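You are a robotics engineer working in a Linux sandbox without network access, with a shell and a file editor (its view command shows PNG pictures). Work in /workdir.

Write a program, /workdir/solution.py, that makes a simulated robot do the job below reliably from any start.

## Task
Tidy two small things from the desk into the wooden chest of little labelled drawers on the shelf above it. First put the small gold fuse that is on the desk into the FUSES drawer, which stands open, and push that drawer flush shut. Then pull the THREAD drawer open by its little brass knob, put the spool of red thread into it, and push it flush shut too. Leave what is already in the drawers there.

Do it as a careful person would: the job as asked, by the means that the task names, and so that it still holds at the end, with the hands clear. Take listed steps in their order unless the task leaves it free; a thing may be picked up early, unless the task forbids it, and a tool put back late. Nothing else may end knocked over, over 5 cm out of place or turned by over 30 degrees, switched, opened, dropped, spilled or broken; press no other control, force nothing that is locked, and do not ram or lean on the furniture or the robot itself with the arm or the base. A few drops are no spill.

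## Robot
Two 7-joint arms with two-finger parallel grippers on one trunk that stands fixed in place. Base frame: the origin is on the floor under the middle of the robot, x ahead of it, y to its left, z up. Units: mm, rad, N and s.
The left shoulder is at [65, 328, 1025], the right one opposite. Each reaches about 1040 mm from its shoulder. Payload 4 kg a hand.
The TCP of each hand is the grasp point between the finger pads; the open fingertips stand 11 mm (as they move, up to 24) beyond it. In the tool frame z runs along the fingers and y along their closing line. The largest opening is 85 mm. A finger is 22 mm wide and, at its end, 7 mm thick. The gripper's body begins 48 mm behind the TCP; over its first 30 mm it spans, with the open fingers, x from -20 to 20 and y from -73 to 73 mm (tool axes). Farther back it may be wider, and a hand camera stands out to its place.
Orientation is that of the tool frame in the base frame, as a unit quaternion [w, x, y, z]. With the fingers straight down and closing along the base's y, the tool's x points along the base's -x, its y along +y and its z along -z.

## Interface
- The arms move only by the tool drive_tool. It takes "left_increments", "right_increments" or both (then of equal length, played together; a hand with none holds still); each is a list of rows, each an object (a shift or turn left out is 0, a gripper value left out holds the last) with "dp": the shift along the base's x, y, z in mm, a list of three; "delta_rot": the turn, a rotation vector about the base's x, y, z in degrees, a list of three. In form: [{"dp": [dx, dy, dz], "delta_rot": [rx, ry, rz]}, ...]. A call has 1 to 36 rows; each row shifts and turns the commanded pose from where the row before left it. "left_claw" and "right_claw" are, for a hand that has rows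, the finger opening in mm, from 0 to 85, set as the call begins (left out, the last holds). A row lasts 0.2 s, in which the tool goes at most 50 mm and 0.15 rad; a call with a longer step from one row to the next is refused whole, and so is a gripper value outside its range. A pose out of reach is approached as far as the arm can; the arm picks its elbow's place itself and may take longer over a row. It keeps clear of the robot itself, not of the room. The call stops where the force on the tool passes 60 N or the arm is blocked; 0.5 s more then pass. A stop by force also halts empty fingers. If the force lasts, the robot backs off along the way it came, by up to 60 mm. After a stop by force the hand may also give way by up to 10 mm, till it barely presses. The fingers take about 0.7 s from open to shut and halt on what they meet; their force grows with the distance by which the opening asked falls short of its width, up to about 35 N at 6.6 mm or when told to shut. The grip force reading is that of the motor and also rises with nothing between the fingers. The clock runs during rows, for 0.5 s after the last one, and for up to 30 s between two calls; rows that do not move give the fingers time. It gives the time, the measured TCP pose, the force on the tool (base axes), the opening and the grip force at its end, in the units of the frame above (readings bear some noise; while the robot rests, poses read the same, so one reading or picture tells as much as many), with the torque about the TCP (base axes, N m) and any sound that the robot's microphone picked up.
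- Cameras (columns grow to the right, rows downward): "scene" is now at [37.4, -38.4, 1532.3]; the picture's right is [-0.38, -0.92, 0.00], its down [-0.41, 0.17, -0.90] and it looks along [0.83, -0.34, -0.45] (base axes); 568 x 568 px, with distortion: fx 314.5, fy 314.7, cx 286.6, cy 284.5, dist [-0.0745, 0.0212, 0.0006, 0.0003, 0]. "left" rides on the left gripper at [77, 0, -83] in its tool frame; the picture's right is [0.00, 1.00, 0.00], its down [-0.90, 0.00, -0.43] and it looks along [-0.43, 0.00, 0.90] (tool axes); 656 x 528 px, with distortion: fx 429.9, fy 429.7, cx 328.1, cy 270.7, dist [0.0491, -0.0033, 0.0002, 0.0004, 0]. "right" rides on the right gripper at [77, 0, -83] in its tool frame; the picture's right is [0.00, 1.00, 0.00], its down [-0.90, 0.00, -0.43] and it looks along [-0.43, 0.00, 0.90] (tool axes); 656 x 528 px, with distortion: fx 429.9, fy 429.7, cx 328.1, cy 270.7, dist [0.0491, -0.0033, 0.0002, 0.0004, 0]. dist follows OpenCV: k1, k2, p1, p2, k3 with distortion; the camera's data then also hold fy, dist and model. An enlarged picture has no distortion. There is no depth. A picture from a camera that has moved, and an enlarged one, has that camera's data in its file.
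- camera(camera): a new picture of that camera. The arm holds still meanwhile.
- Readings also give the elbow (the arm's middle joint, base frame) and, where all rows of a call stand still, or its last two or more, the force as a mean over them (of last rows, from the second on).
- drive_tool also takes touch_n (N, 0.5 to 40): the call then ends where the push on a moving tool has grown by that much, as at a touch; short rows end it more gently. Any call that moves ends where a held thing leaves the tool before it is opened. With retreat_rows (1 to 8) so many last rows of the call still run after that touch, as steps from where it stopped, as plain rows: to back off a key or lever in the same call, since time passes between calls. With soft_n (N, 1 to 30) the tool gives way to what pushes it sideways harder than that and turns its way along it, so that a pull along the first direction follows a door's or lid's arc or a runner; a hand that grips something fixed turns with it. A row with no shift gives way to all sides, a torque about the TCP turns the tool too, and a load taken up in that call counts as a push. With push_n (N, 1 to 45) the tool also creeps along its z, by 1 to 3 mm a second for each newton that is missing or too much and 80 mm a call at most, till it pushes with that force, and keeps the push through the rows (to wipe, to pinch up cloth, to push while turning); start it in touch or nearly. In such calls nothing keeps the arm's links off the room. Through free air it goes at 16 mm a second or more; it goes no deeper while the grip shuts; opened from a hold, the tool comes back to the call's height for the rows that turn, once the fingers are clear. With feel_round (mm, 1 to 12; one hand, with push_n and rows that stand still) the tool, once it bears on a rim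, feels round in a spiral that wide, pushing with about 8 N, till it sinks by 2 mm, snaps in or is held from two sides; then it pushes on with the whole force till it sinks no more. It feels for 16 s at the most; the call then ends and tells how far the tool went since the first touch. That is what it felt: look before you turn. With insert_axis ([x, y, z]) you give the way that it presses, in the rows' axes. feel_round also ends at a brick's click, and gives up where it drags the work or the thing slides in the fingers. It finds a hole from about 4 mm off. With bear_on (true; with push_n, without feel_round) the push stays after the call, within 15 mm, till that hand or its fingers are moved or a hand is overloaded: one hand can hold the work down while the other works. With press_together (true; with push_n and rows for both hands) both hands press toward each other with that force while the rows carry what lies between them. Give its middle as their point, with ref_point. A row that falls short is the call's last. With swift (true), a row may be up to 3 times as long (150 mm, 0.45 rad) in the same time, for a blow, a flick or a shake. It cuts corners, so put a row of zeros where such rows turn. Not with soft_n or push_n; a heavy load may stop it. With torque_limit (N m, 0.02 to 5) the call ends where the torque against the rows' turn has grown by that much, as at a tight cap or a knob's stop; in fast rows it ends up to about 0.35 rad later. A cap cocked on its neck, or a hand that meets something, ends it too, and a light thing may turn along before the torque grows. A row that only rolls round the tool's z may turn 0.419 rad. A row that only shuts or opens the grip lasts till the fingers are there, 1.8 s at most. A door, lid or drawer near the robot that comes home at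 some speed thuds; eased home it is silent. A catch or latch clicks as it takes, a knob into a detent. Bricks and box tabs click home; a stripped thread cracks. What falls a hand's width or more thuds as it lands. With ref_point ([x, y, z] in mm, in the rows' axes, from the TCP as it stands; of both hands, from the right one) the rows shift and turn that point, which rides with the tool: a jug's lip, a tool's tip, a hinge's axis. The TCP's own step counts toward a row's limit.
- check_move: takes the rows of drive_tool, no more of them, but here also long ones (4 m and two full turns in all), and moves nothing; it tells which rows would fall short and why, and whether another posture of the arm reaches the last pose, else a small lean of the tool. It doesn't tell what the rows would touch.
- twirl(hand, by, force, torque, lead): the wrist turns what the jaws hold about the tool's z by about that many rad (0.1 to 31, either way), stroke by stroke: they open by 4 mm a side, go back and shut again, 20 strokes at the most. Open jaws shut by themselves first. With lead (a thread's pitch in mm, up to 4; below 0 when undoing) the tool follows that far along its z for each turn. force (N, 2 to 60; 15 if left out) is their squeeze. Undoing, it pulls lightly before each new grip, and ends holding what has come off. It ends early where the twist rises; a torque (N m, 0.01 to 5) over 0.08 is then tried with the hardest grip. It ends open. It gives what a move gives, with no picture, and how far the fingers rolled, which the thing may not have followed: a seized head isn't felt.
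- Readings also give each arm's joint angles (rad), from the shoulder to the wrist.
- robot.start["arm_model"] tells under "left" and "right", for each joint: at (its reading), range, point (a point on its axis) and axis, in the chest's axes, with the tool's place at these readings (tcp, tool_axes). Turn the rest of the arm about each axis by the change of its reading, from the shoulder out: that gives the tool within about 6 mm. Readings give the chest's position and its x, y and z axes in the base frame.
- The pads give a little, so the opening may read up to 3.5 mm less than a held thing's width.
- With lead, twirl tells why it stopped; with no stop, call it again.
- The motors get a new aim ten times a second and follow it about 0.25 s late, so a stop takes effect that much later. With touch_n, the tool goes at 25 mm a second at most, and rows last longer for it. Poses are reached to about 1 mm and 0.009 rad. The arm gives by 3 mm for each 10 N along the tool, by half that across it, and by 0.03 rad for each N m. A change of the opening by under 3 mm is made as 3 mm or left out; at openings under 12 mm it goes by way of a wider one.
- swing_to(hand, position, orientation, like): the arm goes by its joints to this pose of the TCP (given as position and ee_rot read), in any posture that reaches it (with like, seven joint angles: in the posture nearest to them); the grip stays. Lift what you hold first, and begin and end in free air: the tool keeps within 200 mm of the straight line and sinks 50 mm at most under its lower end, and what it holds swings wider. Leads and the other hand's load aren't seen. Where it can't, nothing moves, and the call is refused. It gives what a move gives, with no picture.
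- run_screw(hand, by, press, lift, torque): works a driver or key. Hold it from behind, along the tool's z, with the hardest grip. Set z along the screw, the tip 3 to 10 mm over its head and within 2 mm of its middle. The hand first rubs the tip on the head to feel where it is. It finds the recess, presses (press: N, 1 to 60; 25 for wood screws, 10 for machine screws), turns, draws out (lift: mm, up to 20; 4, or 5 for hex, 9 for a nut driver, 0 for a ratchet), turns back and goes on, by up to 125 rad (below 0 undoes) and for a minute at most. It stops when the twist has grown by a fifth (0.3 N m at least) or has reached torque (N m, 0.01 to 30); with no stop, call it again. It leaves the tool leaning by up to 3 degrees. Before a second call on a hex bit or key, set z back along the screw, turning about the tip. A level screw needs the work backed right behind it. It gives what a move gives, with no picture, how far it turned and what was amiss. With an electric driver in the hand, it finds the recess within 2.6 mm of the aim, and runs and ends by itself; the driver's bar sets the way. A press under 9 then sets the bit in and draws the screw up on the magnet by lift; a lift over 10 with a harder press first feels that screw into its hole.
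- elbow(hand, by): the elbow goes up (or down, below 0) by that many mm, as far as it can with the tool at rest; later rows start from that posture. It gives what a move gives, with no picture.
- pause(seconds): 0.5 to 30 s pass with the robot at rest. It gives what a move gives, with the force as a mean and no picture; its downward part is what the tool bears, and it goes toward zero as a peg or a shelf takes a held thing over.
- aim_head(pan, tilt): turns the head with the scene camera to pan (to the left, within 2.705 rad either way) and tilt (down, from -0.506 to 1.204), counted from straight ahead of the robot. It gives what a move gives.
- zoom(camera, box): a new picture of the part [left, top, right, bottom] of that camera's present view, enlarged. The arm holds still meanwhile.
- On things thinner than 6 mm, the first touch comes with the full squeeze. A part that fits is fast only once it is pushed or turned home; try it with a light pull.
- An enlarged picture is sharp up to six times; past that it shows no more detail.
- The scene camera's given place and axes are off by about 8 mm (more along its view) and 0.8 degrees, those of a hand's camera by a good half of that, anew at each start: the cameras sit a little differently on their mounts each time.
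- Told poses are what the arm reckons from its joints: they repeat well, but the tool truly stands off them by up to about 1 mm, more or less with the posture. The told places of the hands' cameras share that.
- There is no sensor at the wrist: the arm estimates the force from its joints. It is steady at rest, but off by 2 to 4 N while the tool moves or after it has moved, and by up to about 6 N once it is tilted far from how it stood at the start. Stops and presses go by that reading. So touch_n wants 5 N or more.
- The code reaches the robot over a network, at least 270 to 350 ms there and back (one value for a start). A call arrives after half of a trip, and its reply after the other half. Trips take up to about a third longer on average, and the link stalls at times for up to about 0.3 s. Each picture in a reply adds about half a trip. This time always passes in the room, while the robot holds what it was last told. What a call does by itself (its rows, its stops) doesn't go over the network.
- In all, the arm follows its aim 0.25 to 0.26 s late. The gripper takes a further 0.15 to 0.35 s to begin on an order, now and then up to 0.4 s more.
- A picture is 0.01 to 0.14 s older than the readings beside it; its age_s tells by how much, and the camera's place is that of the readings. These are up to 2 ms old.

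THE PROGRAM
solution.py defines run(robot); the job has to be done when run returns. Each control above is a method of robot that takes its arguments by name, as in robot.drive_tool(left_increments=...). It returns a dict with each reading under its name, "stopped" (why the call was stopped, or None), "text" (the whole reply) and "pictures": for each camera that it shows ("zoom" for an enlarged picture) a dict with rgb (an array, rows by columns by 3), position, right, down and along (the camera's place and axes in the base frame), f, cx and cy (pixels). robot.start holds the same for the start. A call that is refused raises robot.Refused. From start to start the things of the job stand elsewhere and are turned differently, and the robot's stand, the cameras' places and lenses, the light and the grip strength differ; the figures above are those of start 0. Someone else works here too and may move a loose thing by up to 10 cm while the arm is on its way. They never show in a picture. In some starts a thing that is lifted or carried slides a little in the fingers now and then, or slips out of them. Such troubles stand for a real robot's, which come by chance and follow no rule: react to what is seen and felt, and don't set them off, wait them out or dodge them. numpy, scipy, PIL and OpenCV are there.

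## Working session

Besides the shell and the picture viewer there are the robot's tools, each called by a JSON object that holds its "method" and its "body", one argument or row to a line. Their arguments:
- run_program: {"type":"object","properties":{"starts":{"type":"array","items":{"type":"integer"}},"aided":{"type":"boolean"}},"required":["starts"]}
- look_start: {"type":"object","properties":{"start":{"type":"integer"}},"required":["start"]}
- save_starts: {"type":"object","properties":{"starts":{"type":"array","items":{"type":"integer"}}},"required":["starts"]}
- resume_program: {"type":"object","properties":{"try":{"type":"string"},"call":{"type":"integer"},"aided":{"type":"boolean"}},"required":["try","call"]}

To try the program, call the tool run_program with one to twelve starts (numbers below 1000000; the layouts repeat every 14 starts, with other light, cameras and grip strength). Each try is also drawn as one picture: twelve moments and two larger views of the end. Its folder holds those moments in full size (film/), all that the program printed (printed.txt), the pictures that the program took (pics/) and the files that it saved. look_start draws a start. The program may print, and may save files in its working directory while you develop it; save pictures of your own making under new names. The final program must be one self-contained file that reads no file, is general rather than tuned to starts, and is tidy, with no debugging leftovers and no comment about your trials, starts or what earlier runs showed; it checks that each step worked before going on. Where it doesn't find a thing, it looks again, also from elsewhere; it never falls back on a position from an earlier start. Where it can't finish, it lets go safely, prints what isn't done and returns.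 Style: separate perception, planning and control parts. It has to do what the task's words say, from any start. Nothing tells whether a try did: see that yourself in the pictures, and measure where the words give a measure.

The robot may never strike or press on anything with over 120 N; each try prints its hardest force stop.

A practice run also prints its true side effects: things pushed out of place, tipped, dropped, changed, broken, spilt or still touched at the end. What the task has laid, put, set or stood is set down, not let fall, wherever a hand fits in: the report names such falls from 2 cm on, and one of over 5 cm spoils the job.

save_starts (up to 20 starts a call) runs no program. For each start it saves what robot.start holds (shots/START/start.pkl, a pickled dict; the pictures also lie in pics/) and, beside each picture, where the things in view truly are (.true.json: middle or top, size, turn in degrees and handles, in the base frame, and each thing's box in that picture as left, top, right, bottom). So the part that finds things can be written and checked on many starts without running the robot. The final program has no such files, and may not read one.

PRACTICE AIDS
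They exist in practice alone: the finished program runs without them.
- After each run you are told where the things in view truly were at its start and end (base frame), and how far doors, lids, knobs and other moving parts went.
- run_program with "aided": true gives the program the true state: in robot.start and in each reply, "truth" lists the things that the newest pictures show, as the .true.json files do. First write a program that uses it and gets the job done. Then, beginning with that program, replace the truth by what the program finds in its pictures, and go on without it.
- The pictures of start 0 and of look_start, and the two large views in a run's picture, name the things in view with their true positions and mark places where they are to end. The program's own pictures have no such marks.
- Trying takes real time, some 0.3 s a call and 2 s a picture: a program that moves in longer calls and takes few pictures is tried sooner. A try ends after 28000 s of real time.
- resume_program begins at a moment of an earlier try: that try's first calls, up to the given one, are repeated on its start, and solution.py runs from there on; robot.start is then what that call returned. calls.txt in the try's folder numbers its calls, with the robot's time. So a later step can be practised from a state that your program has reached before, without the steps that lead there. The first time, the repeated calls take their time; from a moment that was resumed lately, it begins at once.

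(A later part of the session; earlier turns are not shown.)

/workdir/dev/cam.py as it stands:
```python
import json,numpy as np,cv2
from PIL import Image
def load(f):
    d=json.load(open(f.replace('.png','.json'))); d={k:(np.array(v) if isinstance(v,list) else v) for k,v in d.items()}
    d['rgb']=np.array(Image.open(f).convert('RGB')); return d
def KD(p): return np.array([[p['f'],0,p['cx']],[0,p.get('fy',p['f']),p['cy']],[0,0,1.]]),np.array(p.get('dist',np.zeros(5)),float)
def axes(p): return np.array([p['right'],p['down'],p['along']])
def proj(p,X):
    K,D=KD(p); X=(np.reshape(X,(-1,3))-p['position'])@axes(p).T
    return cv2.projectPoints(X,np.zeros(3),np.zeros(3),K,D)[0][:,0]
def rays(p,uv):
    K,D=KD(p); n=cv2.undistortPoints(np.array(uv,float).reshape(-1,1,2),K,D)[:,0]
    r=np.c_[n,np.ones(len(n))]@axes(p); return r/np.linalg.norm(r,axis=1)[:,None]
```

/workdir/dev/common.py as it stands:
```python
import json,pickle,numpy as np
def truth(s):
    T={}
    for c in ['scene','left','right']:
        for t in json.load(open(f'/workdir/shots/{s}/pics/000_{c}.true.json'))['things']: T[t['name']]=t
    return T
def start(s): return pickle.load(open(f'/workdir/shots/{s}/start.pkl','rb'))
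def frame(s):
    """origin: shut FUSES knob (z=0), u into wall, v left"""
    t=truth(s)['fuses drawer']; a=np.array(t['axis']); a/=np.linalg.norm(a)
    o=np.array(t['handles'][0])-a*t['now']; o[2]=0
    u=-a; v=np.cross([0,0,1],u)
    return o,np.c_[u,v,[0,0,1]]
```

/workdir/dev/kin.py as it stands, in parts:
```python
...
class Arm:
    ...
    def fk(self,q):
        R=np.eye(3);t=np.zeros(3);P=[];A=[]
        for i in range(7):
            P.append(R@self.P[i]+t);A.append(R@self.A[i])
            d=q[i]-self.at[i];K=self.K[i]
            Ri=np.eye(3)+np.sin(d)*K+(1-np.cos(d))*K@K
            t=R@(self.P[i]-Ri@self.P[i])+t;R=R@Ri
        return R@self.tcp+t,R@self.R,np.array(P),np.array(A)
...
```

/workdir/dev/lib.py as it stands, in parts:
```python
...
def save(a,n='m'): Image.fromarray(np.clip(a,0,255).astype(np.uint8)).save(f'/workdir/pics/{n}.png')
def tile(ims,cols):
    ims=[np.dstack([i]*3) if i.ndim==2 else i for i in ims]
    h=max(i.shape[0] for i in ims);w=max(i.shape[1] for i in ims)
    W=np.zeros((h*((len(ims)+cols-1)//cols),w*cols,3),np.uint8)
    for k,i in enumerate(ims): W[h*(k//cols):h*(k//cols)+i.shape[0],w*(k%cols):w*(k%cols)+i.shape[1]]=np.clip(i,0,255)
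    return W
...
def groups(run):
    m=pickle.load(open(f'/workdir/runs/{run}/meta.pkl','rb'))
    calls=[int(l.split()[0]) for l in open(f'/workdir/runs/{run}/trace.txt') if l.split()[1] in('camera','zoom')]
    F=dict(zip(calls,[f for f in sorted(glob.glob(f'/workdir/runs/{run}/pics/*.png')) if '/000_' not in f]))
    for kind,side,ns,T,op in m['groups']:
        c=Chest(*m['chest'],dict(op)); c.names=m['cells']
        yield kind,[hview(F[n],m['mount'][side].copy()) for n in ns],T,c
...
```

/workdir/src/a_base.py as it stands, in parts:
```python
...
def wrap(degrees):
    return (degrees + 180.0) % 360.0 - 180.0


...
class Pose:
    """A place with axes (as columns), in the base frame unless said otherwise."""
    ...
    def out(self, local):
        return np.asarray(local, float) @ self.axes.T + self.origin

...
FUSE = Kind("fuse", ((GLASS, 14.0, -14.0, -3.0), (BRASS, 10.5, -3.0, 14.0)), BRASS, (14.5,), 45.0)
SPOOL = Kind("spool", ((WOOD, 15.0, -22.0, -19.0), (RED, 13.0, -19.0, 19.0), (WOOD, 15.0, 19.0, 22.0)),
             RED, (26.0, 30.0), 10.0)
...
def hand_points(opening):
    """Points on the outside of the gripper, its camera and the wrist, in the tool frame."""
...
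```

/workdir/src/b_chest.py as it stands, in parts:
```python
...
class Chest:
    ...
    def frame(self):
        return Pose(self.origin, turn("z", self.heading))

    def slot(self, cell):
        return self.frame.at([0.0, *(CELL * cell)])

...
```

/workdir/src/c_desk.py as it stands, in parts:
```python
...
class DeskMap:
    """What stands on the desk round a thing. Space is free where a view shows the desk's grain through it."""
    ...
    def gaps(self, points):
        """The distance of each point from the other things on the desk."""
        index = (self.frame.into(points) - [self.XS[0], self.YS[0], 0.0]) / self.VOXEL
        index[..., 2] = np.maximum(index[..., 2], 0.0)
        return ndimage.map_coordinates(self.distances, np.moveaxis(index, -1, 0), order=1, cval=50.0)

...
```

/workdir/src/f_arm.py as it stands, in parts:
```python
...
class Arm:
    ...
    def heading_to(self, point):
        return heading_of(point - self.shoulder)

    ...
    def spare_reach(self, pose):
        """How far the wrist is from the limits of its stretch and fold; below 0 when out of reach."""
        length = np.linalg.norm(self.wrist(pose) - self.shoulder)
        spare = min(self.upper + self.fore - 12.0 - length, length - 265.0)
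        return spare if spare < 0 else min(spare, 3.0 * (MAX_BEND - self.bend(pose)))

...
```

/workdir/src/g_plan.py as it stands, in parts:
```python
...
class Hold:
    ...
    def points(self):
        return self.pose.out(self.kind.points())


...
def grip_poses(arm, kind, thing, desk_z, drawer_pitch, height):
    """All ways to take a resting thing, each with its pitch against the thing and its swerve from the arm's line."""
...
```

```bash
cd /workdir && cat src/m_control.py src/p_job.py; cat dev/lib.py dev/trace.py dev/collect.py
```

```text
# ======================================================================================
# Control
# ======================================================================================

PARK_PLACE, PARK_PITCH = np.array([395.0, 330.0, 1090.0]), 50.0
ELBOW_UP_POSTURE = [0.0, -0.4, 0.0, 2.2, 0.0, 0.7, 0.0]
MAX_ROWS = 36


class Link:
    """The calls to the robot, with its newest readings."""

    def __init__(self, robot):
        self.robot, self.start, self.readings = robot, robot.start, robot.start

    def call(self, name, **arguments):
        try:
            reply = getattr(self.robot, name)(**arguments)
        except self.robot.Refused as refusal:
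            raise Trouble(f"{name} was refused: {refusal}") from None
        if "left_position" in reply and name != "check_move":
            self.readings = reply
        return reply


class Head:
    def __init__(self, link):
        self.link = link

    def look(self, pan, tilt):
        self.link.call("aim_head", pan=float(np.radians(pan)), tilt=float(np.radians(tilt)))
        return View(self.link.call("camera", camera="scene")["pictures"]["scene"])

    def enlarge(self, view, points):
        """A closer picture of the part of the present view that holds the points."""
        pixels = view.project(points)
        half = min(np.ptp(pixels, axis=0).max(), view.size.min() - 2) / 2
        middle = np.clip((pixels.min(0) + pixels.max(0)) / 2, half, view.size - 1 - half)
        box = [int(value) for value in np.r_[middle - half, middle + half]]
        return View(self.link.call("zoom", camera="scene", box=box)["pictures"]["zoom"])


class Hand:
    """One arm with its gripper and its camera."""

    def __init__(self, link, side):
        self.link, self.side, self.arm = link, side, Arm(link.start, side)
        self.mount_error = np.zeros(6)
        self.park_pose = Pose(PARK_PLACE * [1, 1 if side == "left" else -1, 1], tool_axes(0.0, PARK_PITCH))

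    def reading(self, name):
        return np.array(self.link.readings[f"{self.side}_{name}"], float)

    @property
    def pose(self):
        return Pose(self.reading("position"), Rotation.from_quat(np.roll(self.reading("ee_rot"), -1)).as_matrix())

    @property
    def opening(self):
        return float(self.reading("opening"))

    def look(self):
        view = View(self.link.call("camera", camera=self.side)["pictures"][self.side], self.mount_error)
        view.hide([self.pose.out(part) for part in finger_parts(round(self.opening))])
        return view

    def rows(self, poses):
        return {f"{self.side}_increments": [
            {"dp": (end.origin - start.origin).tolist(),
             "delta_rot": Rotation.from_matrix(end.axes @ start.axes.T).as_rotvec(degrees=True).tolist()}
            for start, end in zip([self.pose] + poses, poses)]}

    def can_follow(self, poses):
        reply = self.link.call("check_move", **self.rows(poses))
        return not reply.get(f"{self.side} hand would fall short")

    def drive(self, poses, step=30.0, **options):
        """Go through the poses; tells why the robot stopped, or None."""
        steps = between([self.pose] + poses, step)
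        for first in range(0, len(steps), MAX_ROWS):
            stopped = self.link.call("drive_tool", **self.rows(steps[first:first + MAX_ROWS]), **options)["stopped"]
            if stopped:
                return stopped
        return None

    def move(self, poses, step=30.0, within=3.0):
        """Go through the poses in free air, and make sure that the last is reached."""
        for way in (poses, poses[-1:]):
            stopped = self.drive(way, step)
            if stopped:
                raise Trouble(f"the {self.side} arm was stopped: {stopped}")
            shift, angle = self.pose.distance(poses[-1])
            if shift < within and angle < 0.03:
                return
            if shift > 25.0:
                break
        if shift > 3.0 or angle > 0.03:
            raise Trouble(f"the {self.side} hand fell {shift:.0f} mm short")

    def set_opening(self, opening):
        self.link.call("drive_tool", **{f"{self.side}_increments": [{}], f"{self.side}_claw": float(opening)})

    def swing(self, pose):
        """Go by the joints into the elbow-up posture."""
        orientation = np.roll(Rotation.from_matrix(pose.axes).as_quat(), 1).tolist()
        stopped = self.link.call("swing_to", hand=self.side, position=pose.origin.tolist(),
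                                 orientation=orientation, like=ELBOW_UP_POSTURE)["stopped"]
        if stopped:
            raise Trouble(f"the {self.side} arm was stopped: {stopped}")

    def keep_elbow_up(self):
        sunk = self.arm.elbow(self.pose)[2] - self.reading("elbow")[2]
        if sunk > 90.0:
            self.link.call("elbow", hand=self.side, by=float(sunk - 20.0))

    def travel(self, chest, goal, load=None):
        """Go to the goal round the chest and its shelf, with the points of a load in the tool frame."""
        shape = hand_points(round(self.opening))
        shape = shape if load is None else np.vstack([shape, load])
        for _, way in zip(range(8), routes(self.arm, chest, self.pose, goal, shape)):
            if self.can_follow(way):
                self.move(way)
                self.keep_elbow_up()
                return
        raise NoWay(f"the {self.side} hand found no way to its goal")


# ======================================================================================
# The job
# ======================================================================================

FLUSH = 1.0
WORKING_OPENING = 110.0


class Job:
    def __init__(self, robot):
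        self.link = Link(robot)
        self.head = Head(self.link)
        self.hands = [Hand(self.link, side) for side in ("left", "right")]
        self.hand = None        # the hand at work
        self.chest = None
        self.cells = {}         # of the drawers, by their words

    # ---- the chest

    def find_chest(self, words):
        """Look round with the head for the chest, and read its labels."""
        pan, tilt = np.degrees(self.link.start["head pan, tilt"])
        for turned, tilted in [(0, 10), (0, tilt), (35, 10), (-35, 10), (75, 10), (-75, 10), (0, -10)]:
            rough = guess_chest(self.head.look(np.clip(pan + turned, -150, 150), tilted))
            if rough is None:
                continue
            labels = np.array([rough.slot(cell).origin for cell in rough.cells])
            view = self.head.look(heading_of(labels.mean(0)), tilted)
            around = [label + rough.frame.axes @ [0.0, *(CELL * side)] for label in labels for side in (-1.5, 1.5)]
            view = self.head.enlarge(view, np.array(around))
            chest = guess_chest(view)
            if chest is None:
                continue
            try:
                fit_chest([view], chest, 15.0)
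                fit_chest([view], chest, 6.0)
            except Trouble:
                continue
            cells = read_drawers(view, chest, words)
            if len(cells) == len(words):
                self.chest, self.cells = chest, cells
                return
        raise Trouble("the chest with the drawers " + " and ".join(words) + " was not found")

    def put_hand_to_work(self, cell):
        """Choose the nearer hand, and measure the chest and the camera's mount with it."""
        chest = self.chest
        hand = min(self.hands, key=lambda hand: np.linalg.norm(hand.arm.shoulder - chest.slot(cell).origin))
        if hand is self.hand:
            return
        self.park()
        self.hand = hand
        views = []
        for pose in label_viewpoints(hand.arm, chest, cell):
            try:
                hand.travel(chest, pose)
            except NoWay:
                continue
            views.append(hand.look())
        fit_chest(views[:1], chest, 32.0)
        fit_chest(views, chest, 15.0)
        fit_chest(views, chest, 5.0)

    def park(self):
        if self.hand is not None:
            self.hand.travel(self.chest, self.hand.park_pose)

    def check_opening(self, word):
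        """Measure how far the drawer stands out, and make sure of its label."""
        cell = self.cells[word]
        for pose in drawer_viewpoints(self.hand.arm, self.chest, cell):
            self.hand.travel(self.chest, pose)
            view = self.hand.look()
            opening, corners = measure_opening(view, self.chest, cell) or (None, None)
            if opening is not None and word_likeness(view, corners, word) > LEGIBLE:
                self.chest.openings[cell] = max(opening, 0.0)
                return opening
        raise Trouble(f"the label of the {word} drawer was not seen")

    def pull_open(self, word):
        hand, chest, cell = self.hand, self.chest, self.cells[word]
        for force in (20.0, 30.0, 40.0, None):
            opening = self.check_opening(word)
            if opening > WORKING_OPENING - 12.0:
                return
            if force is None:
                raise Trouble(f"the {word} drawer does not open")
            hand.set_opening(46.0)
            hand.travel(chest, knob_grip(chest, cell, opening + 55.0))
            if not hand.drive([knob_grip(chest, cell, opening)], step=5.0, touch_n=12.0):
                hand.set_opening(0.0)
                if abs(hand.opening - 2 * KNOB_RADIUS) < 6.0:
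                    pulled = knob_grip(chest, cell, WORKING_OPENING).origin - knob_grip(chest, cell, opening).origin
                    hand.drive([hand.pose.shifted(pulled)], step=5.0, touch_n=force)
                    chest.openings[cell] = -chest.slot(cell).into(hand.pose.at([0, 0, 12.0]).origin)[0] - KNOB_HEAD
                hand.set_opening(46.0)
            hand.move([hand.pose.shifted(-45.0 * chest.frame.axes[:, 0])])
            hand.set_opening(WIDE_OPEN)

    def push_shut(self, word):
        hand, chest, cell = self.hand, self.chest, self.cells[word]
        opening = chest.openings[cell]
        for force in (12.0, 25.0, 40.0):
            hand.set_opening(0.0)
            hand.travel(chest, knob_touch(chest, cell, opening + 25.0))
            hand.move([knob_touch(chest, cell, opening + 6.0)], within=1.0)
            if not hand.drive([knob_touch(chest, cell, 3.0)], step=5.0, touch_n=force):
                hand.drive([knob_touch(chest, cell, -4.0 - 0.35 * force)], step=0.5, touch_n=force)
            chest.openings[cell] = max(0.0, -chest.slot(cell).into(hand.pose.at([0, 0, fingertip(0.0)]).origin)[0]
                                       - KNOB_LENGTH)
            hand.move([hand.pose.shifted(-45.0 * chest.frame.axes[:, 0])])
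            hand.set_opening(WIDE_OPEN)
            opening = self.check_opening(word)
            if opening < FLUSH:
                chest.openings[cell] = 0.0
                return
        raise Trouble(f"the {word} drawer stands {opening:.0f} mm out")


import glob,sys,json
import numpy as np
from PIL import Image
src=''.join(open(f).read() for f in sorted(glob.glob('/workdir/src/[a-z]_*.py')))
exec(compile(src,'sol','exec'))
from cam import load
from common import truth,frame
import common
np.set_printoptions(precision=2,suppress=True,linewidth=160)
def save(a,n='m'): Image.fromarray(np.clip(a,0,255).astype(np.uint8)).save(f'/workdir/pics/{n}.png')
def tile(ims,cols):
    ims=[np.dstack([i]*3) if i.ndim==2 else i for i in ims]
    h=max(i.shape[0] for i in ims);w=max(i.shape[1] for i in ims)
    W=np.zeros((h*((len(ims)+cols-1)//cols),w*cols,3),np.uint8)
    for k,i in enumerate(ims): W[h*(k//cols):h*(k//cols)+i.shape[0],w*(k%cols):w*(k%cols)+i.shape[1]]=np.clip(i,0,255)
    return W
def true_chest(s):
    o,R=frame(s%14); return Chest(o+R@[24,0,1289],heading_of(R[:,0]),[(i,j) for i in range(-1,5) for j in range(4)],{(0,0):110.})
import pickle
def groups(run):
    m=pickle.load(open(f'/workdir/runs/{run}/meta.pkl','rb'))
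    calls=[int(l.split()[0]) for l in open(f'/workdir/runs/{run}/trace.txt') if l.split()[1] in('camera','zoom')]
    F=dict(zip(calls,[f for f in sorted(glob.glob(f'/workdir/runs/{run}/pics/*.png')) if '/000_' not in f]))
    for kind,side,ns,T,op in m['groups']:
        c=Chest(*m['chest'],dict(op)); c.names=m['cells']
        yield kind,[hview(F[n],m['mount'][side].copy()) for n in ns],T,c
RUNS=['007_start8','008_start21','009_start14','009_start15','009_start16','009_start19']

def tool_of(v):
    A=np.array([[0,1,0],[-.9031,0,-.4294],[-.4294,0,.9031]]).T
    R=v.told.axes@A.T; return Pose(v.told.origin-R@[77,0,-83],R)
def hview(f,mount,w=85):
    v=View(load(f),mount); v.hide([tool_of(v).out(p) for p in finger_parts(w)]); return v
# ---- development trace
import json, pickle, time, traceback
np.set_printoptions(precision=1, suppress=True, linewidth=200)
_log = open("trace.txt", "w"); _n = [0]; TRUTH = {}
def LOG(*a):
    print(*a, file=_log, flush=True)
def _upd(r):
    for t in r.get("truth", []):
        if t["name"] == "thread spool" and t["centre"][2] > 1200 and t["tilt"] == 0 and TRUTH.get("thread spool", t)["centre"][2] < 1100: continue
        TRUTH[t["name"]] = t
_call = Link.call
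def _traced(self, name, **a):
    _n[0] += 1
    try: r = _call(self, name, **a)
    except Trouble as e:
        LOG(_n[0], name, "REFUSED", str(e)[:200]); raise
    _upd(r)
    side = a.get("hand") or ("left" if "left_increments" in a else "right" if "right_increments" in a else None)
    opts = {k: v for k, v in a.items() if "increments" not in k and k not in ("position", "orientation", "like", "hand")}
    if name == "check_move":
        if any("short" in k for k in r): LOG(_n[0], name, r["text"][:160])
    elif side:
        LOG(_n[0], name[:5], side[0], len(a.get(side + "_increments", [])), opts or "", "t", r["time_s"], r[side + "_position"], "F", r[side + "_wrist_force"], "op", r[side + "_opening"],
            "q", np.round(r[side + "_joint angles"], 1).tolist(), "elz", round(r[side + "_elbow"][2]), r["stopped"] or "", *[x for x in r["text"].split("\n") if "heard" in x])
    else: LOG(_n[0], name, opts)
    return r
Link.call = _traced
def run(robot):
    _upd(robot.start)
    job = Job(robot); meta = {"groups": []}
    def dump(): 
        meta["mount"] = {h.side: h.mount_error.copy() for h in job.hands}; meta["chest"] = (job.chest.origin, job.chest.heading, job.chest.cells); meta["cells"] = job.cells
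        pickle.dump(meta, open("meta.pkl", "wb"))
    def shot(kind, poses):
        ns = []
        for p in poses:
            try: job.hand.travel(job.chest, p)
            except NoWay: print("no way", kind); continue
            job.hand.look(); ns.append(_n[0])
        meta["groups"].append((kind, job.hand.side, ns, dict(TRUTH), dict(job.chest.openings))); dump()
    def err(tag):
        t = TRUTH["fuses drawer"]; a = unit(t["axis"]); o = np.array(t["handles"][0]) - a * t["now"]
        c = job.chest; print(tag, "knob err", c.slot(job.cells["FUSES"]).into(o) - [-24, 0, -30], "head", round(wrap(c.heading - heading_of(-a)), 2), job.hand and job.hand.mount_error.round(2).tolist())
    try:
        for h in job.hands: h.swing(h.park_pose)
        job.find_chest(["FUSES", "THREAD"]); print(job.cells, len(job.chest.cells), job.chest.openings); err("head")
        for word, name in (("FUSES", "plug fuse"), ("THREAD", "thread spool")):
            cell = job.cells[word]
            if job.hand is None or word == "THREAD":
                h0 = job.hand; job.put_hand_to_work(cell)
                if job.hand is not h0: err(job.hand.side)
            h = job.hand
            job.pull_open(word); print(word, "open", round(job.chest.openings[cell], 1), TRUTH.get(word.lower() + " drawer", {}).get("now"))
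            shot("inside " + word, inside_viewpoints(h.arm, job.chest, cell)[:3])
            if word == "FUSES":
                shot("search", [p for p in [first_in_reach(h.arm, job.chest, (looking_at(q, h.arm.heading_to(q), pi, d) for d in (560, 480) for pi in (30, 40, 50)))
                     for q in [np.r_[job.chest.slot(cell).out([-230, y, 0])[:2], 760] for y in (200, -50)]] if p])
            if name in TRUTH:
                spot = np.r_[TRUTH[name]["centre"][:2], 760.]
                shot("survey " + name, survey_viewpoints(h.arm, job.chest, spot))
            job.push_shut(word)
        job.park()
    except Trouble as e: print("TROUBLE", e)
    except Exception: print(traceback.format_exc())
```

```bash
cd /workdir && ls; ls runs; ls runs/009_start14 runs/009_start14/pics | head -80; cat dev/t10.py dev/common.py dev/kin.py
```

```text
dev
pics
runs
shots
solution.py
src
start0
002_start8
003_start8
004_start8
005_start0
005_start9
006_start15
006_start18
006_start20
006_start23
006_start24
006_start9
007_start8
008_start14
008_start15
008_start16
008_start17
008_start21
009_start14
009_start15
009_start16
009_start19
runs/009_start14:
calls.txt
film
film.png
meta.pkl
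pics
printed.txt
solution.py
trace.txt

runs/009_start14/pics:
000_left.json
000_left.png
000_right.json
000_right.png
000_scene.json
000_scene.png
006_scene.json
006_scene.png
008_scene.json
008_scene.png
009_zoom.json
009_zoom.png
013_right.json
013_right.png
016_right.json
016_right.png
020_right.json
020_right.png
023_right.json
023_right.png
027_right.json
027_right.png
031_right.json
031_right.png
034_right.json
034_right.png
038_right.json
038_right.png
041_right.json
041_right.png
045_right.json
045_right.png
049_right.json
049_right.png
053_right.json
053_right.png
056_right.json
056_right.png
060_right.json
060_right.png
063_right.json
063_right.png
067_right.json
067_right.png
082_right.json
082_right.png
085_right.json
085_right.png
100_right.json
100_right.png
103_right.json
103_right.png
106_right.json
106_right.png
110_right.json
110_right.png
113_right.json
113_right.png
117_right.json
117_right.png
120_right.json
120_right.png
123_right.json
123_right.png
138_right.json
138_right.png
from lib import *
import time
for s in [0,1,2,3,5,7,8,10,11]:
    st=common.start(s); c=true_chest(s); arms=[Arm(st,h) for h in('left','right')]
    for cell,K,sp in(((0,0),FUSE,[]),((-1,0),SPOOL,[(37,12),(91,-12)])):
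        c.openings={cell:109.}; a=min(arms,key=lambda a:np.linalg.norm(a.shoulder-c.slot(cell).origin)); t=time.time()
        p=next(plan_placings(a,c,cell,sp,lambda pi:standing_hold(K,pi,K.grip_heights[0])))
        h=standing_hold(K,p.pitch,K.grip_heights[0])
        print(s,K.name,'pitch',p.pitch,'yaw',round(wrap(heading_of(p.low.axes[:,2])-c.heading)),'nat',round(wrap(a.heading_to(c.drawer(cell).origin)-c.heading)),'at',c.drawer(cell).into(p.low.out(h.pose.origin))[:2],'fall %.0f gap %.1f spare %.0f'%(p.fall,p.gap,a.spare_reach(p.over)),round(time.time()-t,1),end=' | ')
    print()
A=Arm(common.start(0),'left')
for r in RUNS:
    for kind,vs,T,c in groups(r):
        if kind.startswith('survey'):
            C=np.array(T[kind[7:]]['centre']); K=FUSE if 'fuse' in kind else SPOOL; t=time.time()
            D=DeskMap(vs,Pose(np.r_[C[:2],760],c.frame.axes),K.points()+C)
            cell=c.names['FUSES' if K is FUSE else 'THREAD']; a=min([Arm(common.start(0),h) for h in('left','right')],key=lambda a:np.linalg.norm(a.shoulder-c.slot(cell).origin))
            g=next(plan_grips(a,c,D,K,Pose(C,np.eye(3)),33.))
            print(r,K.name,'head',round(wrap(heading_of(g.pose.axes[:,2])-c.heading)),'pitch',round(np.degrees(np.arcsin(-g.pose.axes[2,2]))),'op',g.opening,'clear %.1f cost %.0f'%(g.clearance,g.cost),g.for_drawer,round((g.high.origin-g.pose.origin)[2]),len(plan_moves_aside(a,c,D,g,33.)),round(time.time()-t,1))
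import kin
for h,sg in(('left',1),('right',-1)):
    k=kin.Arm(common.start(0),h)
    q,e=k.ik(np.array([395,330*sg,1090.]),tool_axes(0,50),np.array([-1.7,.6,-2.1,2.2,.6,.7,-1.])*[sg,1,sg,1,sg,1,sg]); print(h,q,e,k.fk(q)[2][3])
import json,pickle,numpy as np
def truth(s):
    T={}
    for c in ['scene','left','right']:
        for t in json.load(open(f'/workdir/shots/{s}/pics/000_{c}.true.json'))['things']: T[t['name']]=t
    return T
def start(s): return pickle.load(open(f'/workdir/shots/{s}/start.pkl','rb'))
def frame(s):
    """origin: shut FUSES knob (z=0), u into wall, v left"""
    t=truth(s)['fuses drawer']; a=np.array(t['axis']); a/=np.linalg.norm(a)
    o=np.array(t['handles'][0])-a*t['now']; o[2]=0
    u=-a; v=np.cross([0,0,1],u)
    return o,np.c_[u,v,[0,0,1]]
import numpy as np
from scipy.spatial.transform import Rotation as Rot

def unit(v):
    v=np.asarray(v,float); return v/np.linalg.norm(v)

class Arm:
    def __init__(self,start,hand):
        m=start['arm_model'][hand]
        C=np.array(start['chest axes']).T; c=np.array(start['chest position'])
        self.at=np.array(m['at']); self.lo,self.hi=np.array(m['range']).T
        self.P=np.array(m['point'])@C.T+c
        self.A=np.array(m['axis'])@C.T; self.A/=np.linalg.norm(self.A,axis=1)[:,None]
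        self.tcp=C@np.array(m['tcp'])+c
        self.R=Rot.from_matrix(C@np.array(m['tool_axes']).T).as_matrix()
        self.K=np.array([np.cross(np.eye(3),a) for a in self.A])
    def fk(self,q):
        R=np.eye(3);t=np.zeros(3);P=[];A=[]
        for i in range(7):
            P.append(R@self.P[i]+t);A.append(R@self.A[i])
            d=q[i]-self.at[i];K=self.K[i]
            Ri=np.eye(3)+np.sin(d)*K+(1-np.cos(d))*K@K
            t=R@(self.P[i]-Ri@self.P[i])+t;R=R@Ri
        return R@self.tcp+t,R@self.R,np.array(P),np.array(A)
    def ik(self,p,R,q0,n=60):
        q=np.array(q0,float)
        for _ in range(n):
            x,Rx,P,A=self.fk(q)
            e=np.r_[p-x,300*Rot.from_matrix(R@Rx.T).as_rotvec()]
            if np.abs(e).max()<.05: break
            J=np.r_[np.cross(A,x-P).T,300*A.T]
            dq=J.T@np.linalg.solve(J@J.T+25*np.eye(6),e)
            dq*=min(1,.3/np.abs(dq).max())
            q=np.clip(q+dq,self.lo+.03,self.hi-.03)
        return q,np.linalg.norm(e)

def tool_rot(yaw,pitch,up=True):
    """fingers point along heading yaw, pitch below level (deg); camera on the upper side if up"""
    y,p=np.radians([yaw,pitch])
    z=np.array([np.cos(y)*np.cos(p),np.sin(y)*np.cos(p),-np.sin(p)])
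    x=np.array([np.cos(y)*np.sin(p),np.sin(y)*np.sin(p),np.cos(p)])*(1 if up else -1)
    return np.c_[x,np.cross(z,x),z]
def quat(R): return np.roll(Rot.from_matrix(R).as_quat(),1).tolist()
def mat(q): return Rot.from_quat(np.roll(q,-1)).as_matrix()
```

View /workdir/start0/pics/000_scene.png

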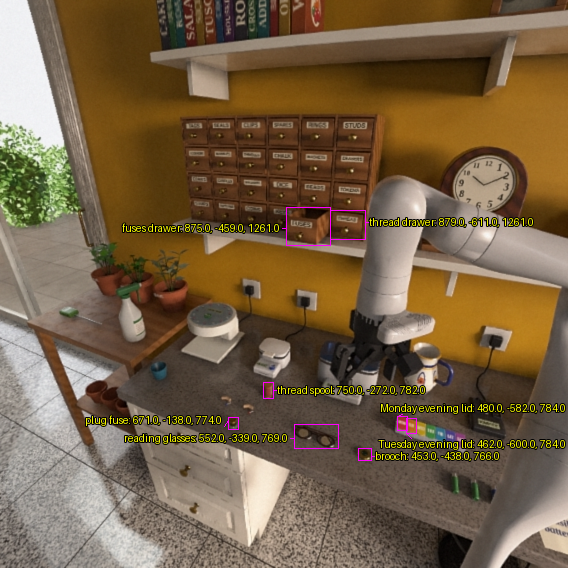

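```bash
cd /workdir/dev && python3 -c "
from lib import *
import kin
st=common.start(0)
for h in ('left','right'):
    k=kin.Arm(st,h); print(h,'lo',k.lo,'hi',k.hi)
    x,R,P,A=k.fk(np.zeros(7)); print(' zero: P',P[[0,1,3,5]].round().tolist(),'tcp',x.round(),'A',A[:2].round(2).tolist(), 'R',R.round(2).tolist())
"; for r in 009_start19 009_start15; do echo $r; grep -E "^[0-9]+ (drive|swing|elbow|check)" ../runs/$r/trace.txt | sed -E 's/\{[^}]*\}//; s/ F \[[^]]*\]//; s/ t [0-9.]+//; s/op [0-9.]+//' | awk 'NR<=24' | cut -c1-130; done
```

```text
left lo [-3.05 -2.2  -3.05  0.03 -3.05 -2.04 -3.05] hi [3.05 2.2  3.05 2.53 3.05 2.04 3.05]
 zero: P [[60.0, 330.0, 897.0], [60.0, 335.0, 1025.0], [60.0, 335.0, 1446.0], [60.0, 329.0, 1760.0]] tcp [  60.  328. 2070.] A [[0.0, 0.0, -1.0], [-0.0, 1.0, 0.0]] R [[-1.0, -0.0, -0.0], [0.0, -1.0, 0.0], [-0.0, 0.0, 1.0]]
right lo [-3.05 -2.2  -3.05  0.03 -3.05 -2.04 -3.05] hi [3.05 2.2  3.05 2.53 3.05 2.04 3.05]
 zero: P [[60.0, -330.0, 897.0], [60.0, -336.0, 1025.0], [60.0, -336.0, 1446.0], [60.0, -329.0, 1760.0]] tcp [  60. -329. 2069.] A [[0.0, 0.0, 1.0], [-0.0, 1.0, 0.0]] R [[-1.0, 0.0, -0.0], [-0.0, -1.0, -0.0], [-0.0, -0.0, 1.0]]
009_start19
1 swing l 0  [395.0, 329.9, 1089.7]  q [0.1, -0.4, 0.0, 2.2, 0.0, 0.6, -0.0] elz 1411 
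2 swing r 0  [394.9, -329.6, 1089.9]  q [0.0, -0.4, 0.0, 2.2, 0.0, 0.6, 0.0] elz 1411 
9 drive r 16  [717.1, -394.6, 1406.5]  q [-2.1, -0.5, -1.7, 1.4, 0.7, 0.2, -1.2] elz 1383 
12 drive r 7  [751.3, -353.0, 1413.9]  q [-2.5, -0.9, -1.8, 0.5, 0.2, 1.2, -1.6] elz 1294 
15 drive r 7  [681.4, -498.8, 1394.8]  q [-2.5, -0.2, -2.0, 1.6, 1.1, -0.4, -1.9] elz 1439 
17 check_move right hand would fall short: row 1 (row 1: joint 1 at its end (1 is at the shoulder); short by 8.0 mm and 0.07 rad; 
18 check_move right hand would fall short: row 2 (row 2: joint 1 at its end (1 is at the shoulder); short by 6.0 mm and 0.087 rad;
19 check_move right hand would fall short: row 2 (row 2: joint 1 at its end (1 is at the shoulder); short by 9.0 mm and 0.07 rad; 
20 check_move right hand would fall short: row 2 (row 2: joint 1 at its end (1 is at the shoulder); short by 20.0 mm and 0.0 rad; 
21 check_move right hand would fall short: row 2 (row 2: joint 1 at its end (1 is at the shoulder); short by 7.0 mm and 0.07 rad; 
22 check_move right hand would fall short: row 2 (row 2: joint 1 at its end (1 is at the shoulder); short by 10.0 mm and 0.052 rad
23 check_move right hand would fall short: row 2 (row 2: joint 1 at its end (1 is at the shoulder); short by 20.0 mm and 0.0 rad; 
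24 check_move right hand would fall short: row 2 (row 2: joint 1 at its end (1 is at the shoulder); short by 5.0 mm and 0.087 rad;
26 drive r 11  [702.6, -425.3, 1414.6]  q [-2.2, -0.2, -1.7, 1.5, 1.8, -0.2, -1.5] elz 1431 
28 check_move right hand would fall short: row 1 (row 1: joint 7 at its end (1 is at the shoulder); short by 17.0 mm and 0.087 rad
29 check_move right hand would fall short: row 2, 3 (row 2: joint 7 at its end (1 is at the shoulder); short by 17.0 mm and 0.087 
30 check_move right hand would fall short: row 2 (row 2: joint 7 at its end (1 is at the shoulder); short by 11.0 mm and 0.105 rad
31 check_move right hand would fall short: row 2 (row 2: joint 7 at its end (1 is at the shoulder); short by 16.0 mm and 0.087 rad
32 check_move right hand would fall short: row 2 (row 2: joint 7 at its end (1 is at the shoulder); short by 42.0 mm and 0.0 rad; 
33 check_move right hand would fall short: row 2 (row 2: joint 7 at its end (1 is at the shoulder); short by 12.0 mm and 0.105 rad
34 check_move right hand would fall short: row 2 (row 2: joint 7 at its end (1 is at the shoulder); short by 17.0 mm and 0.087 rad
35 check_move right hand would fall short: row 2 (row 2: joint 7 at its end (1 is at the shoulder); short by 50.0 mm and 0.0 rad; 
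37 drive r 7  [709.7, -388.4, 1344.2]  q [-2.1, -1.1, -1.3, 1.8, 0.0, -0.3, -1.2] elz 1193 
38 elbow r 0  [709.4, -389.5, 1344.1]  q [-2.4, -0.5, -2.3, 1.8, -0.8, -0.9, 0.4] elz 1397 
009_start15
1 swing l 0  [394.8, 330.3, 1089.4]  q [-0.0, -0.4, 0.0, 2.3, -0.0, 0.6, 0.0] elz 1411 
2 swing r 0  [394.9, -329.9, 1090.3]  q [0.1, -0.4, 0.0, 2.2, 0.1, 0.6, -0.1] elz 1411 
9 drive l 16  [739.5, 322.0, 1404.2]  q [0.0, 0.1, 0.0, 1.5, -0.0, -0.1, 0.0] elz 1442 
12 drive l 7  [746.9, 374.0, 1408.6]  q [-1.0, 1.0, -2.1, 1.2, 1.2, 0.7, 0.5] elz 1252 
13 elbow l 0  [747.3, 373.6, 1408.4]  q [-1.0, 0.5, -1.0, 1.2, -0.8, 0.5, 1.8] elz 1401 
16 drive l 7  [766.0, 215.5, 1389.4]  q [0.5, 0.4, 0.0, 1.2, -1.5, -0.9, 2.2] elz 1413 
19 drive l 7  [768.2, 265.9, 1451.2]  q [0.3, 0.4, -0.2, 0.8, -2.2, -0.9, 2.3] elz 1414 
22 drive l 6  [743.0, 287.1, 1411.2]  q [0.4, 0.2, 0.1, 1.3, -1.8, -0.7, 1.1] elz 1432 
25 drive l 7  [769.6, 438.4, 1373.4]  q [-1.1, 1.0, -1.7, 1.3, 0.3, 0.2, 0.0] elz 1259 
26 elbow l 0  [770.4, 439.0, 1371.2]  q [-1.0, 0.6, -0.8, 1.3, -1.4, 0.6, 1.2] elz 1378 
29 drive l 7  [763.5, 377.7, 1442.4]  q [-0.6, 0.4, -0.5, 1.0, -0.7, 0.7, 0.8] elz 1418 
32 drive l 6  [730.3, 321.9, 1340.2]  q [-0.8, 0.9, -1.6, 1.9, -0.2, -1.1, 1.2] elz 1280 
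33 elbow l 0  [730.3, 321.3, 1339.3]  q [-0.7, 0.5, -1.0, 1.9, -0.1, -1.0, 0.5] elz 1404 
36 drive l 5  [740.7, 258.0, 1384.5]  q [0.3, 0.2, 0.3, 1.4, -0.2, 0.2, 0.2] elz 1440 
39 drive l 4  [810.6, 275.0, 1330.0]  q [-0.2, 0.5, -0.2, 0.7, -0.4, 1.0, 0.6] elz 1385 
42 drive l 9  [805.5, 227.0, 1328.6]  q [0.6, 0.6, 0.6, 0.7, 0.1, 0.9, -0.5] elz 1381 
45 drive l 9  [805.9, 276.8, 1323.0]  q [-0.3, 0.5, -0.4, 1.0, -0.5, 0.7, 0.7] elz 1398 
48 drive l 13  [483.0, 405.4, 1157.3]  q [-0.6, -0.3, -0.3, 2.1, -0.4, 0.5, 0.4] elz 1428 
51 drive l 6  [485.0, 240.2, 1157.6]  q [-0.4, -0.3, -0.4, 2.1, -0.5, 0.5, 0.4] elz 1428 
54 drive l 10  [376.8, 444.9, 989.4]  q [-0.6, -0.2, -0.2, 2.4, -0.3, 0.5, 0.5] elz 1439 
57 drive l 4  [349.6, 554.1, 990.1]  q [-0.7, -0.1, 0.2, 2.3, -0.6, 0.6, 1.1] elz 1445 
60 drive l 5  [466.4, 583.5, 979.6]  q [-0.5, 0.2, 0.2, 2.0, -0.5, 0.5, 0.9] elz 1437 
63 drive l 4  [493.1, 475.5, 979.5]  q [-0.2, 0.1, 0.2, 2.1, -0.2, 0.4, 0.3] elz 1442 
65 drive l 1  [494.1, 475.5, 979.2]  q [-0.2, 0.1, 0.2, 2.1, -0.2, 0.4, 0.3] elz 1442 
```

```bash
cd /workdir/dev && cat > t11.py <<'E'
from lib import *
ims=[]
for r,want in (('007_start8','fuse'),('008_start21','spool')):
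    for kind,vs,T,c in groups(r):
        if kind.startswith('survey') and want in kind:
            C=np.array(T[kind[7:]]['centre']); K=FUSE if 'fuse' in kind else SPOOL
            D=DeskMap(vs,Pose(np.r_[C[:2],760],c.frame.axes),K.points()+C)
            H=(D.distances<=0).sum(2)*3.
            im=cv2.applyColorMap(np.uint8(np.clip(H*2.5,0,255)),cv2.COLORMAP_JET)[...,::-1].copy(); im[H==0]=40
            im=cv2.resize(im,None,fx=3,fy=3,interpolation=cv2.INTER_NEAREST); cv2.circle(im,(270,300),15,(255,255,255),1)
            ims+=[vs[0].rgb,im[::-1,::-1]]
            cell=c.names['FUSES' if K is FUSE else 'THREAD']; a=min([Arm(common.start(0),h) for h in('left','right')],key=lambda a:np.linalg.norm(a.shoulder-c.slot(cell).origin))
            print(r,'natural',round(wrap(a.heading_to(C)-c.heading)))
            rows={}
            for hold,pose,pitch,sw in grip_poses(a,K,Pose(C,np.eye(3)),760,33.,K.grip_heights[0]):
                pts=pose.out(hand_points(round(hold.width+8)))
                rows.setdefault(pitch,[]).append('%2d'%min(D.gaps(pts).min(),99) if a.spare_reach(pose)>0 else ' .')
            for p,v in rows.items(): print(int(p),' '.join(v))
save(tile(ims,2))
E
python3 t11.py
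```

```text
007_start8 natural -6
33  .  .  .  0  0  0  0  0  0  0  0  0  0  0  0  0  0  0  0  0  0  0  0  0  .  .  .
37  .  .  .  0  0  0  0  0  0  0  0  0  0  0  0  0  0  0  0  0  0  0  0  0  .  .  .
41  .  .  .  0  0  0  0  0  0  0  0  0  0  0  0  0  0  0  0  0  0  0  0  0  .  .  .
49  .  .  .  .  0  0  0  0  0  0  0  0  0  0  0  0  0  0  0  0  0  0  0  .  .  .  .
59  .  .  .  .  .  0  0  0  0  0  0  0  0  0  0  0  0  0  0  0  0  0  .  .  .  .  .
71  .  .  .  .  .  .  .  .  .  .  0  0  0  0  0  0  0  .  .  .  .  .  .  .  .  .  .
83  .  .  .  .  .  .  .  .  .  .  .  .  .  .  .  .  .  .  .  .  .  .  .  .  .  .  .
008_start21 natural 19
33  0  0  0  0  0  0  0  0  0  0  0  0  0  0  0  0  0  0  0  0  0  0  0  0  0  0  0
37  0  0  0  0  0  0  0  0  0  0  0  0  0  0  0  0  0  0  0  0  0  0  0  0  0  0  0
41  0  0  0  0  0  0  0  0  0  0  0  0  0  0  0  0  0  0  0  0  0  0  0  0  0  0  0
49  0  0  0  0  0  0  0  0  0  0  0  0  0  0  0  0  0  0  0  0  0  0  0  0  0  0  0
59  0  0  0  0  0  0  0  0  0  0  0  0  0  0  0  0  0  0  0  0  0  0  0  0  0  0  0
71  0  0  0  0  0  0  0  0  0  0  0  0  0  0  0  0  0  0  0  0  0  0  0  0  0  0  0
83  0  0  0  0  0  0  0  0  0  0  0  0  0  0  0  0  0  0  0  0  0  0  0  0  0  0  0
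```

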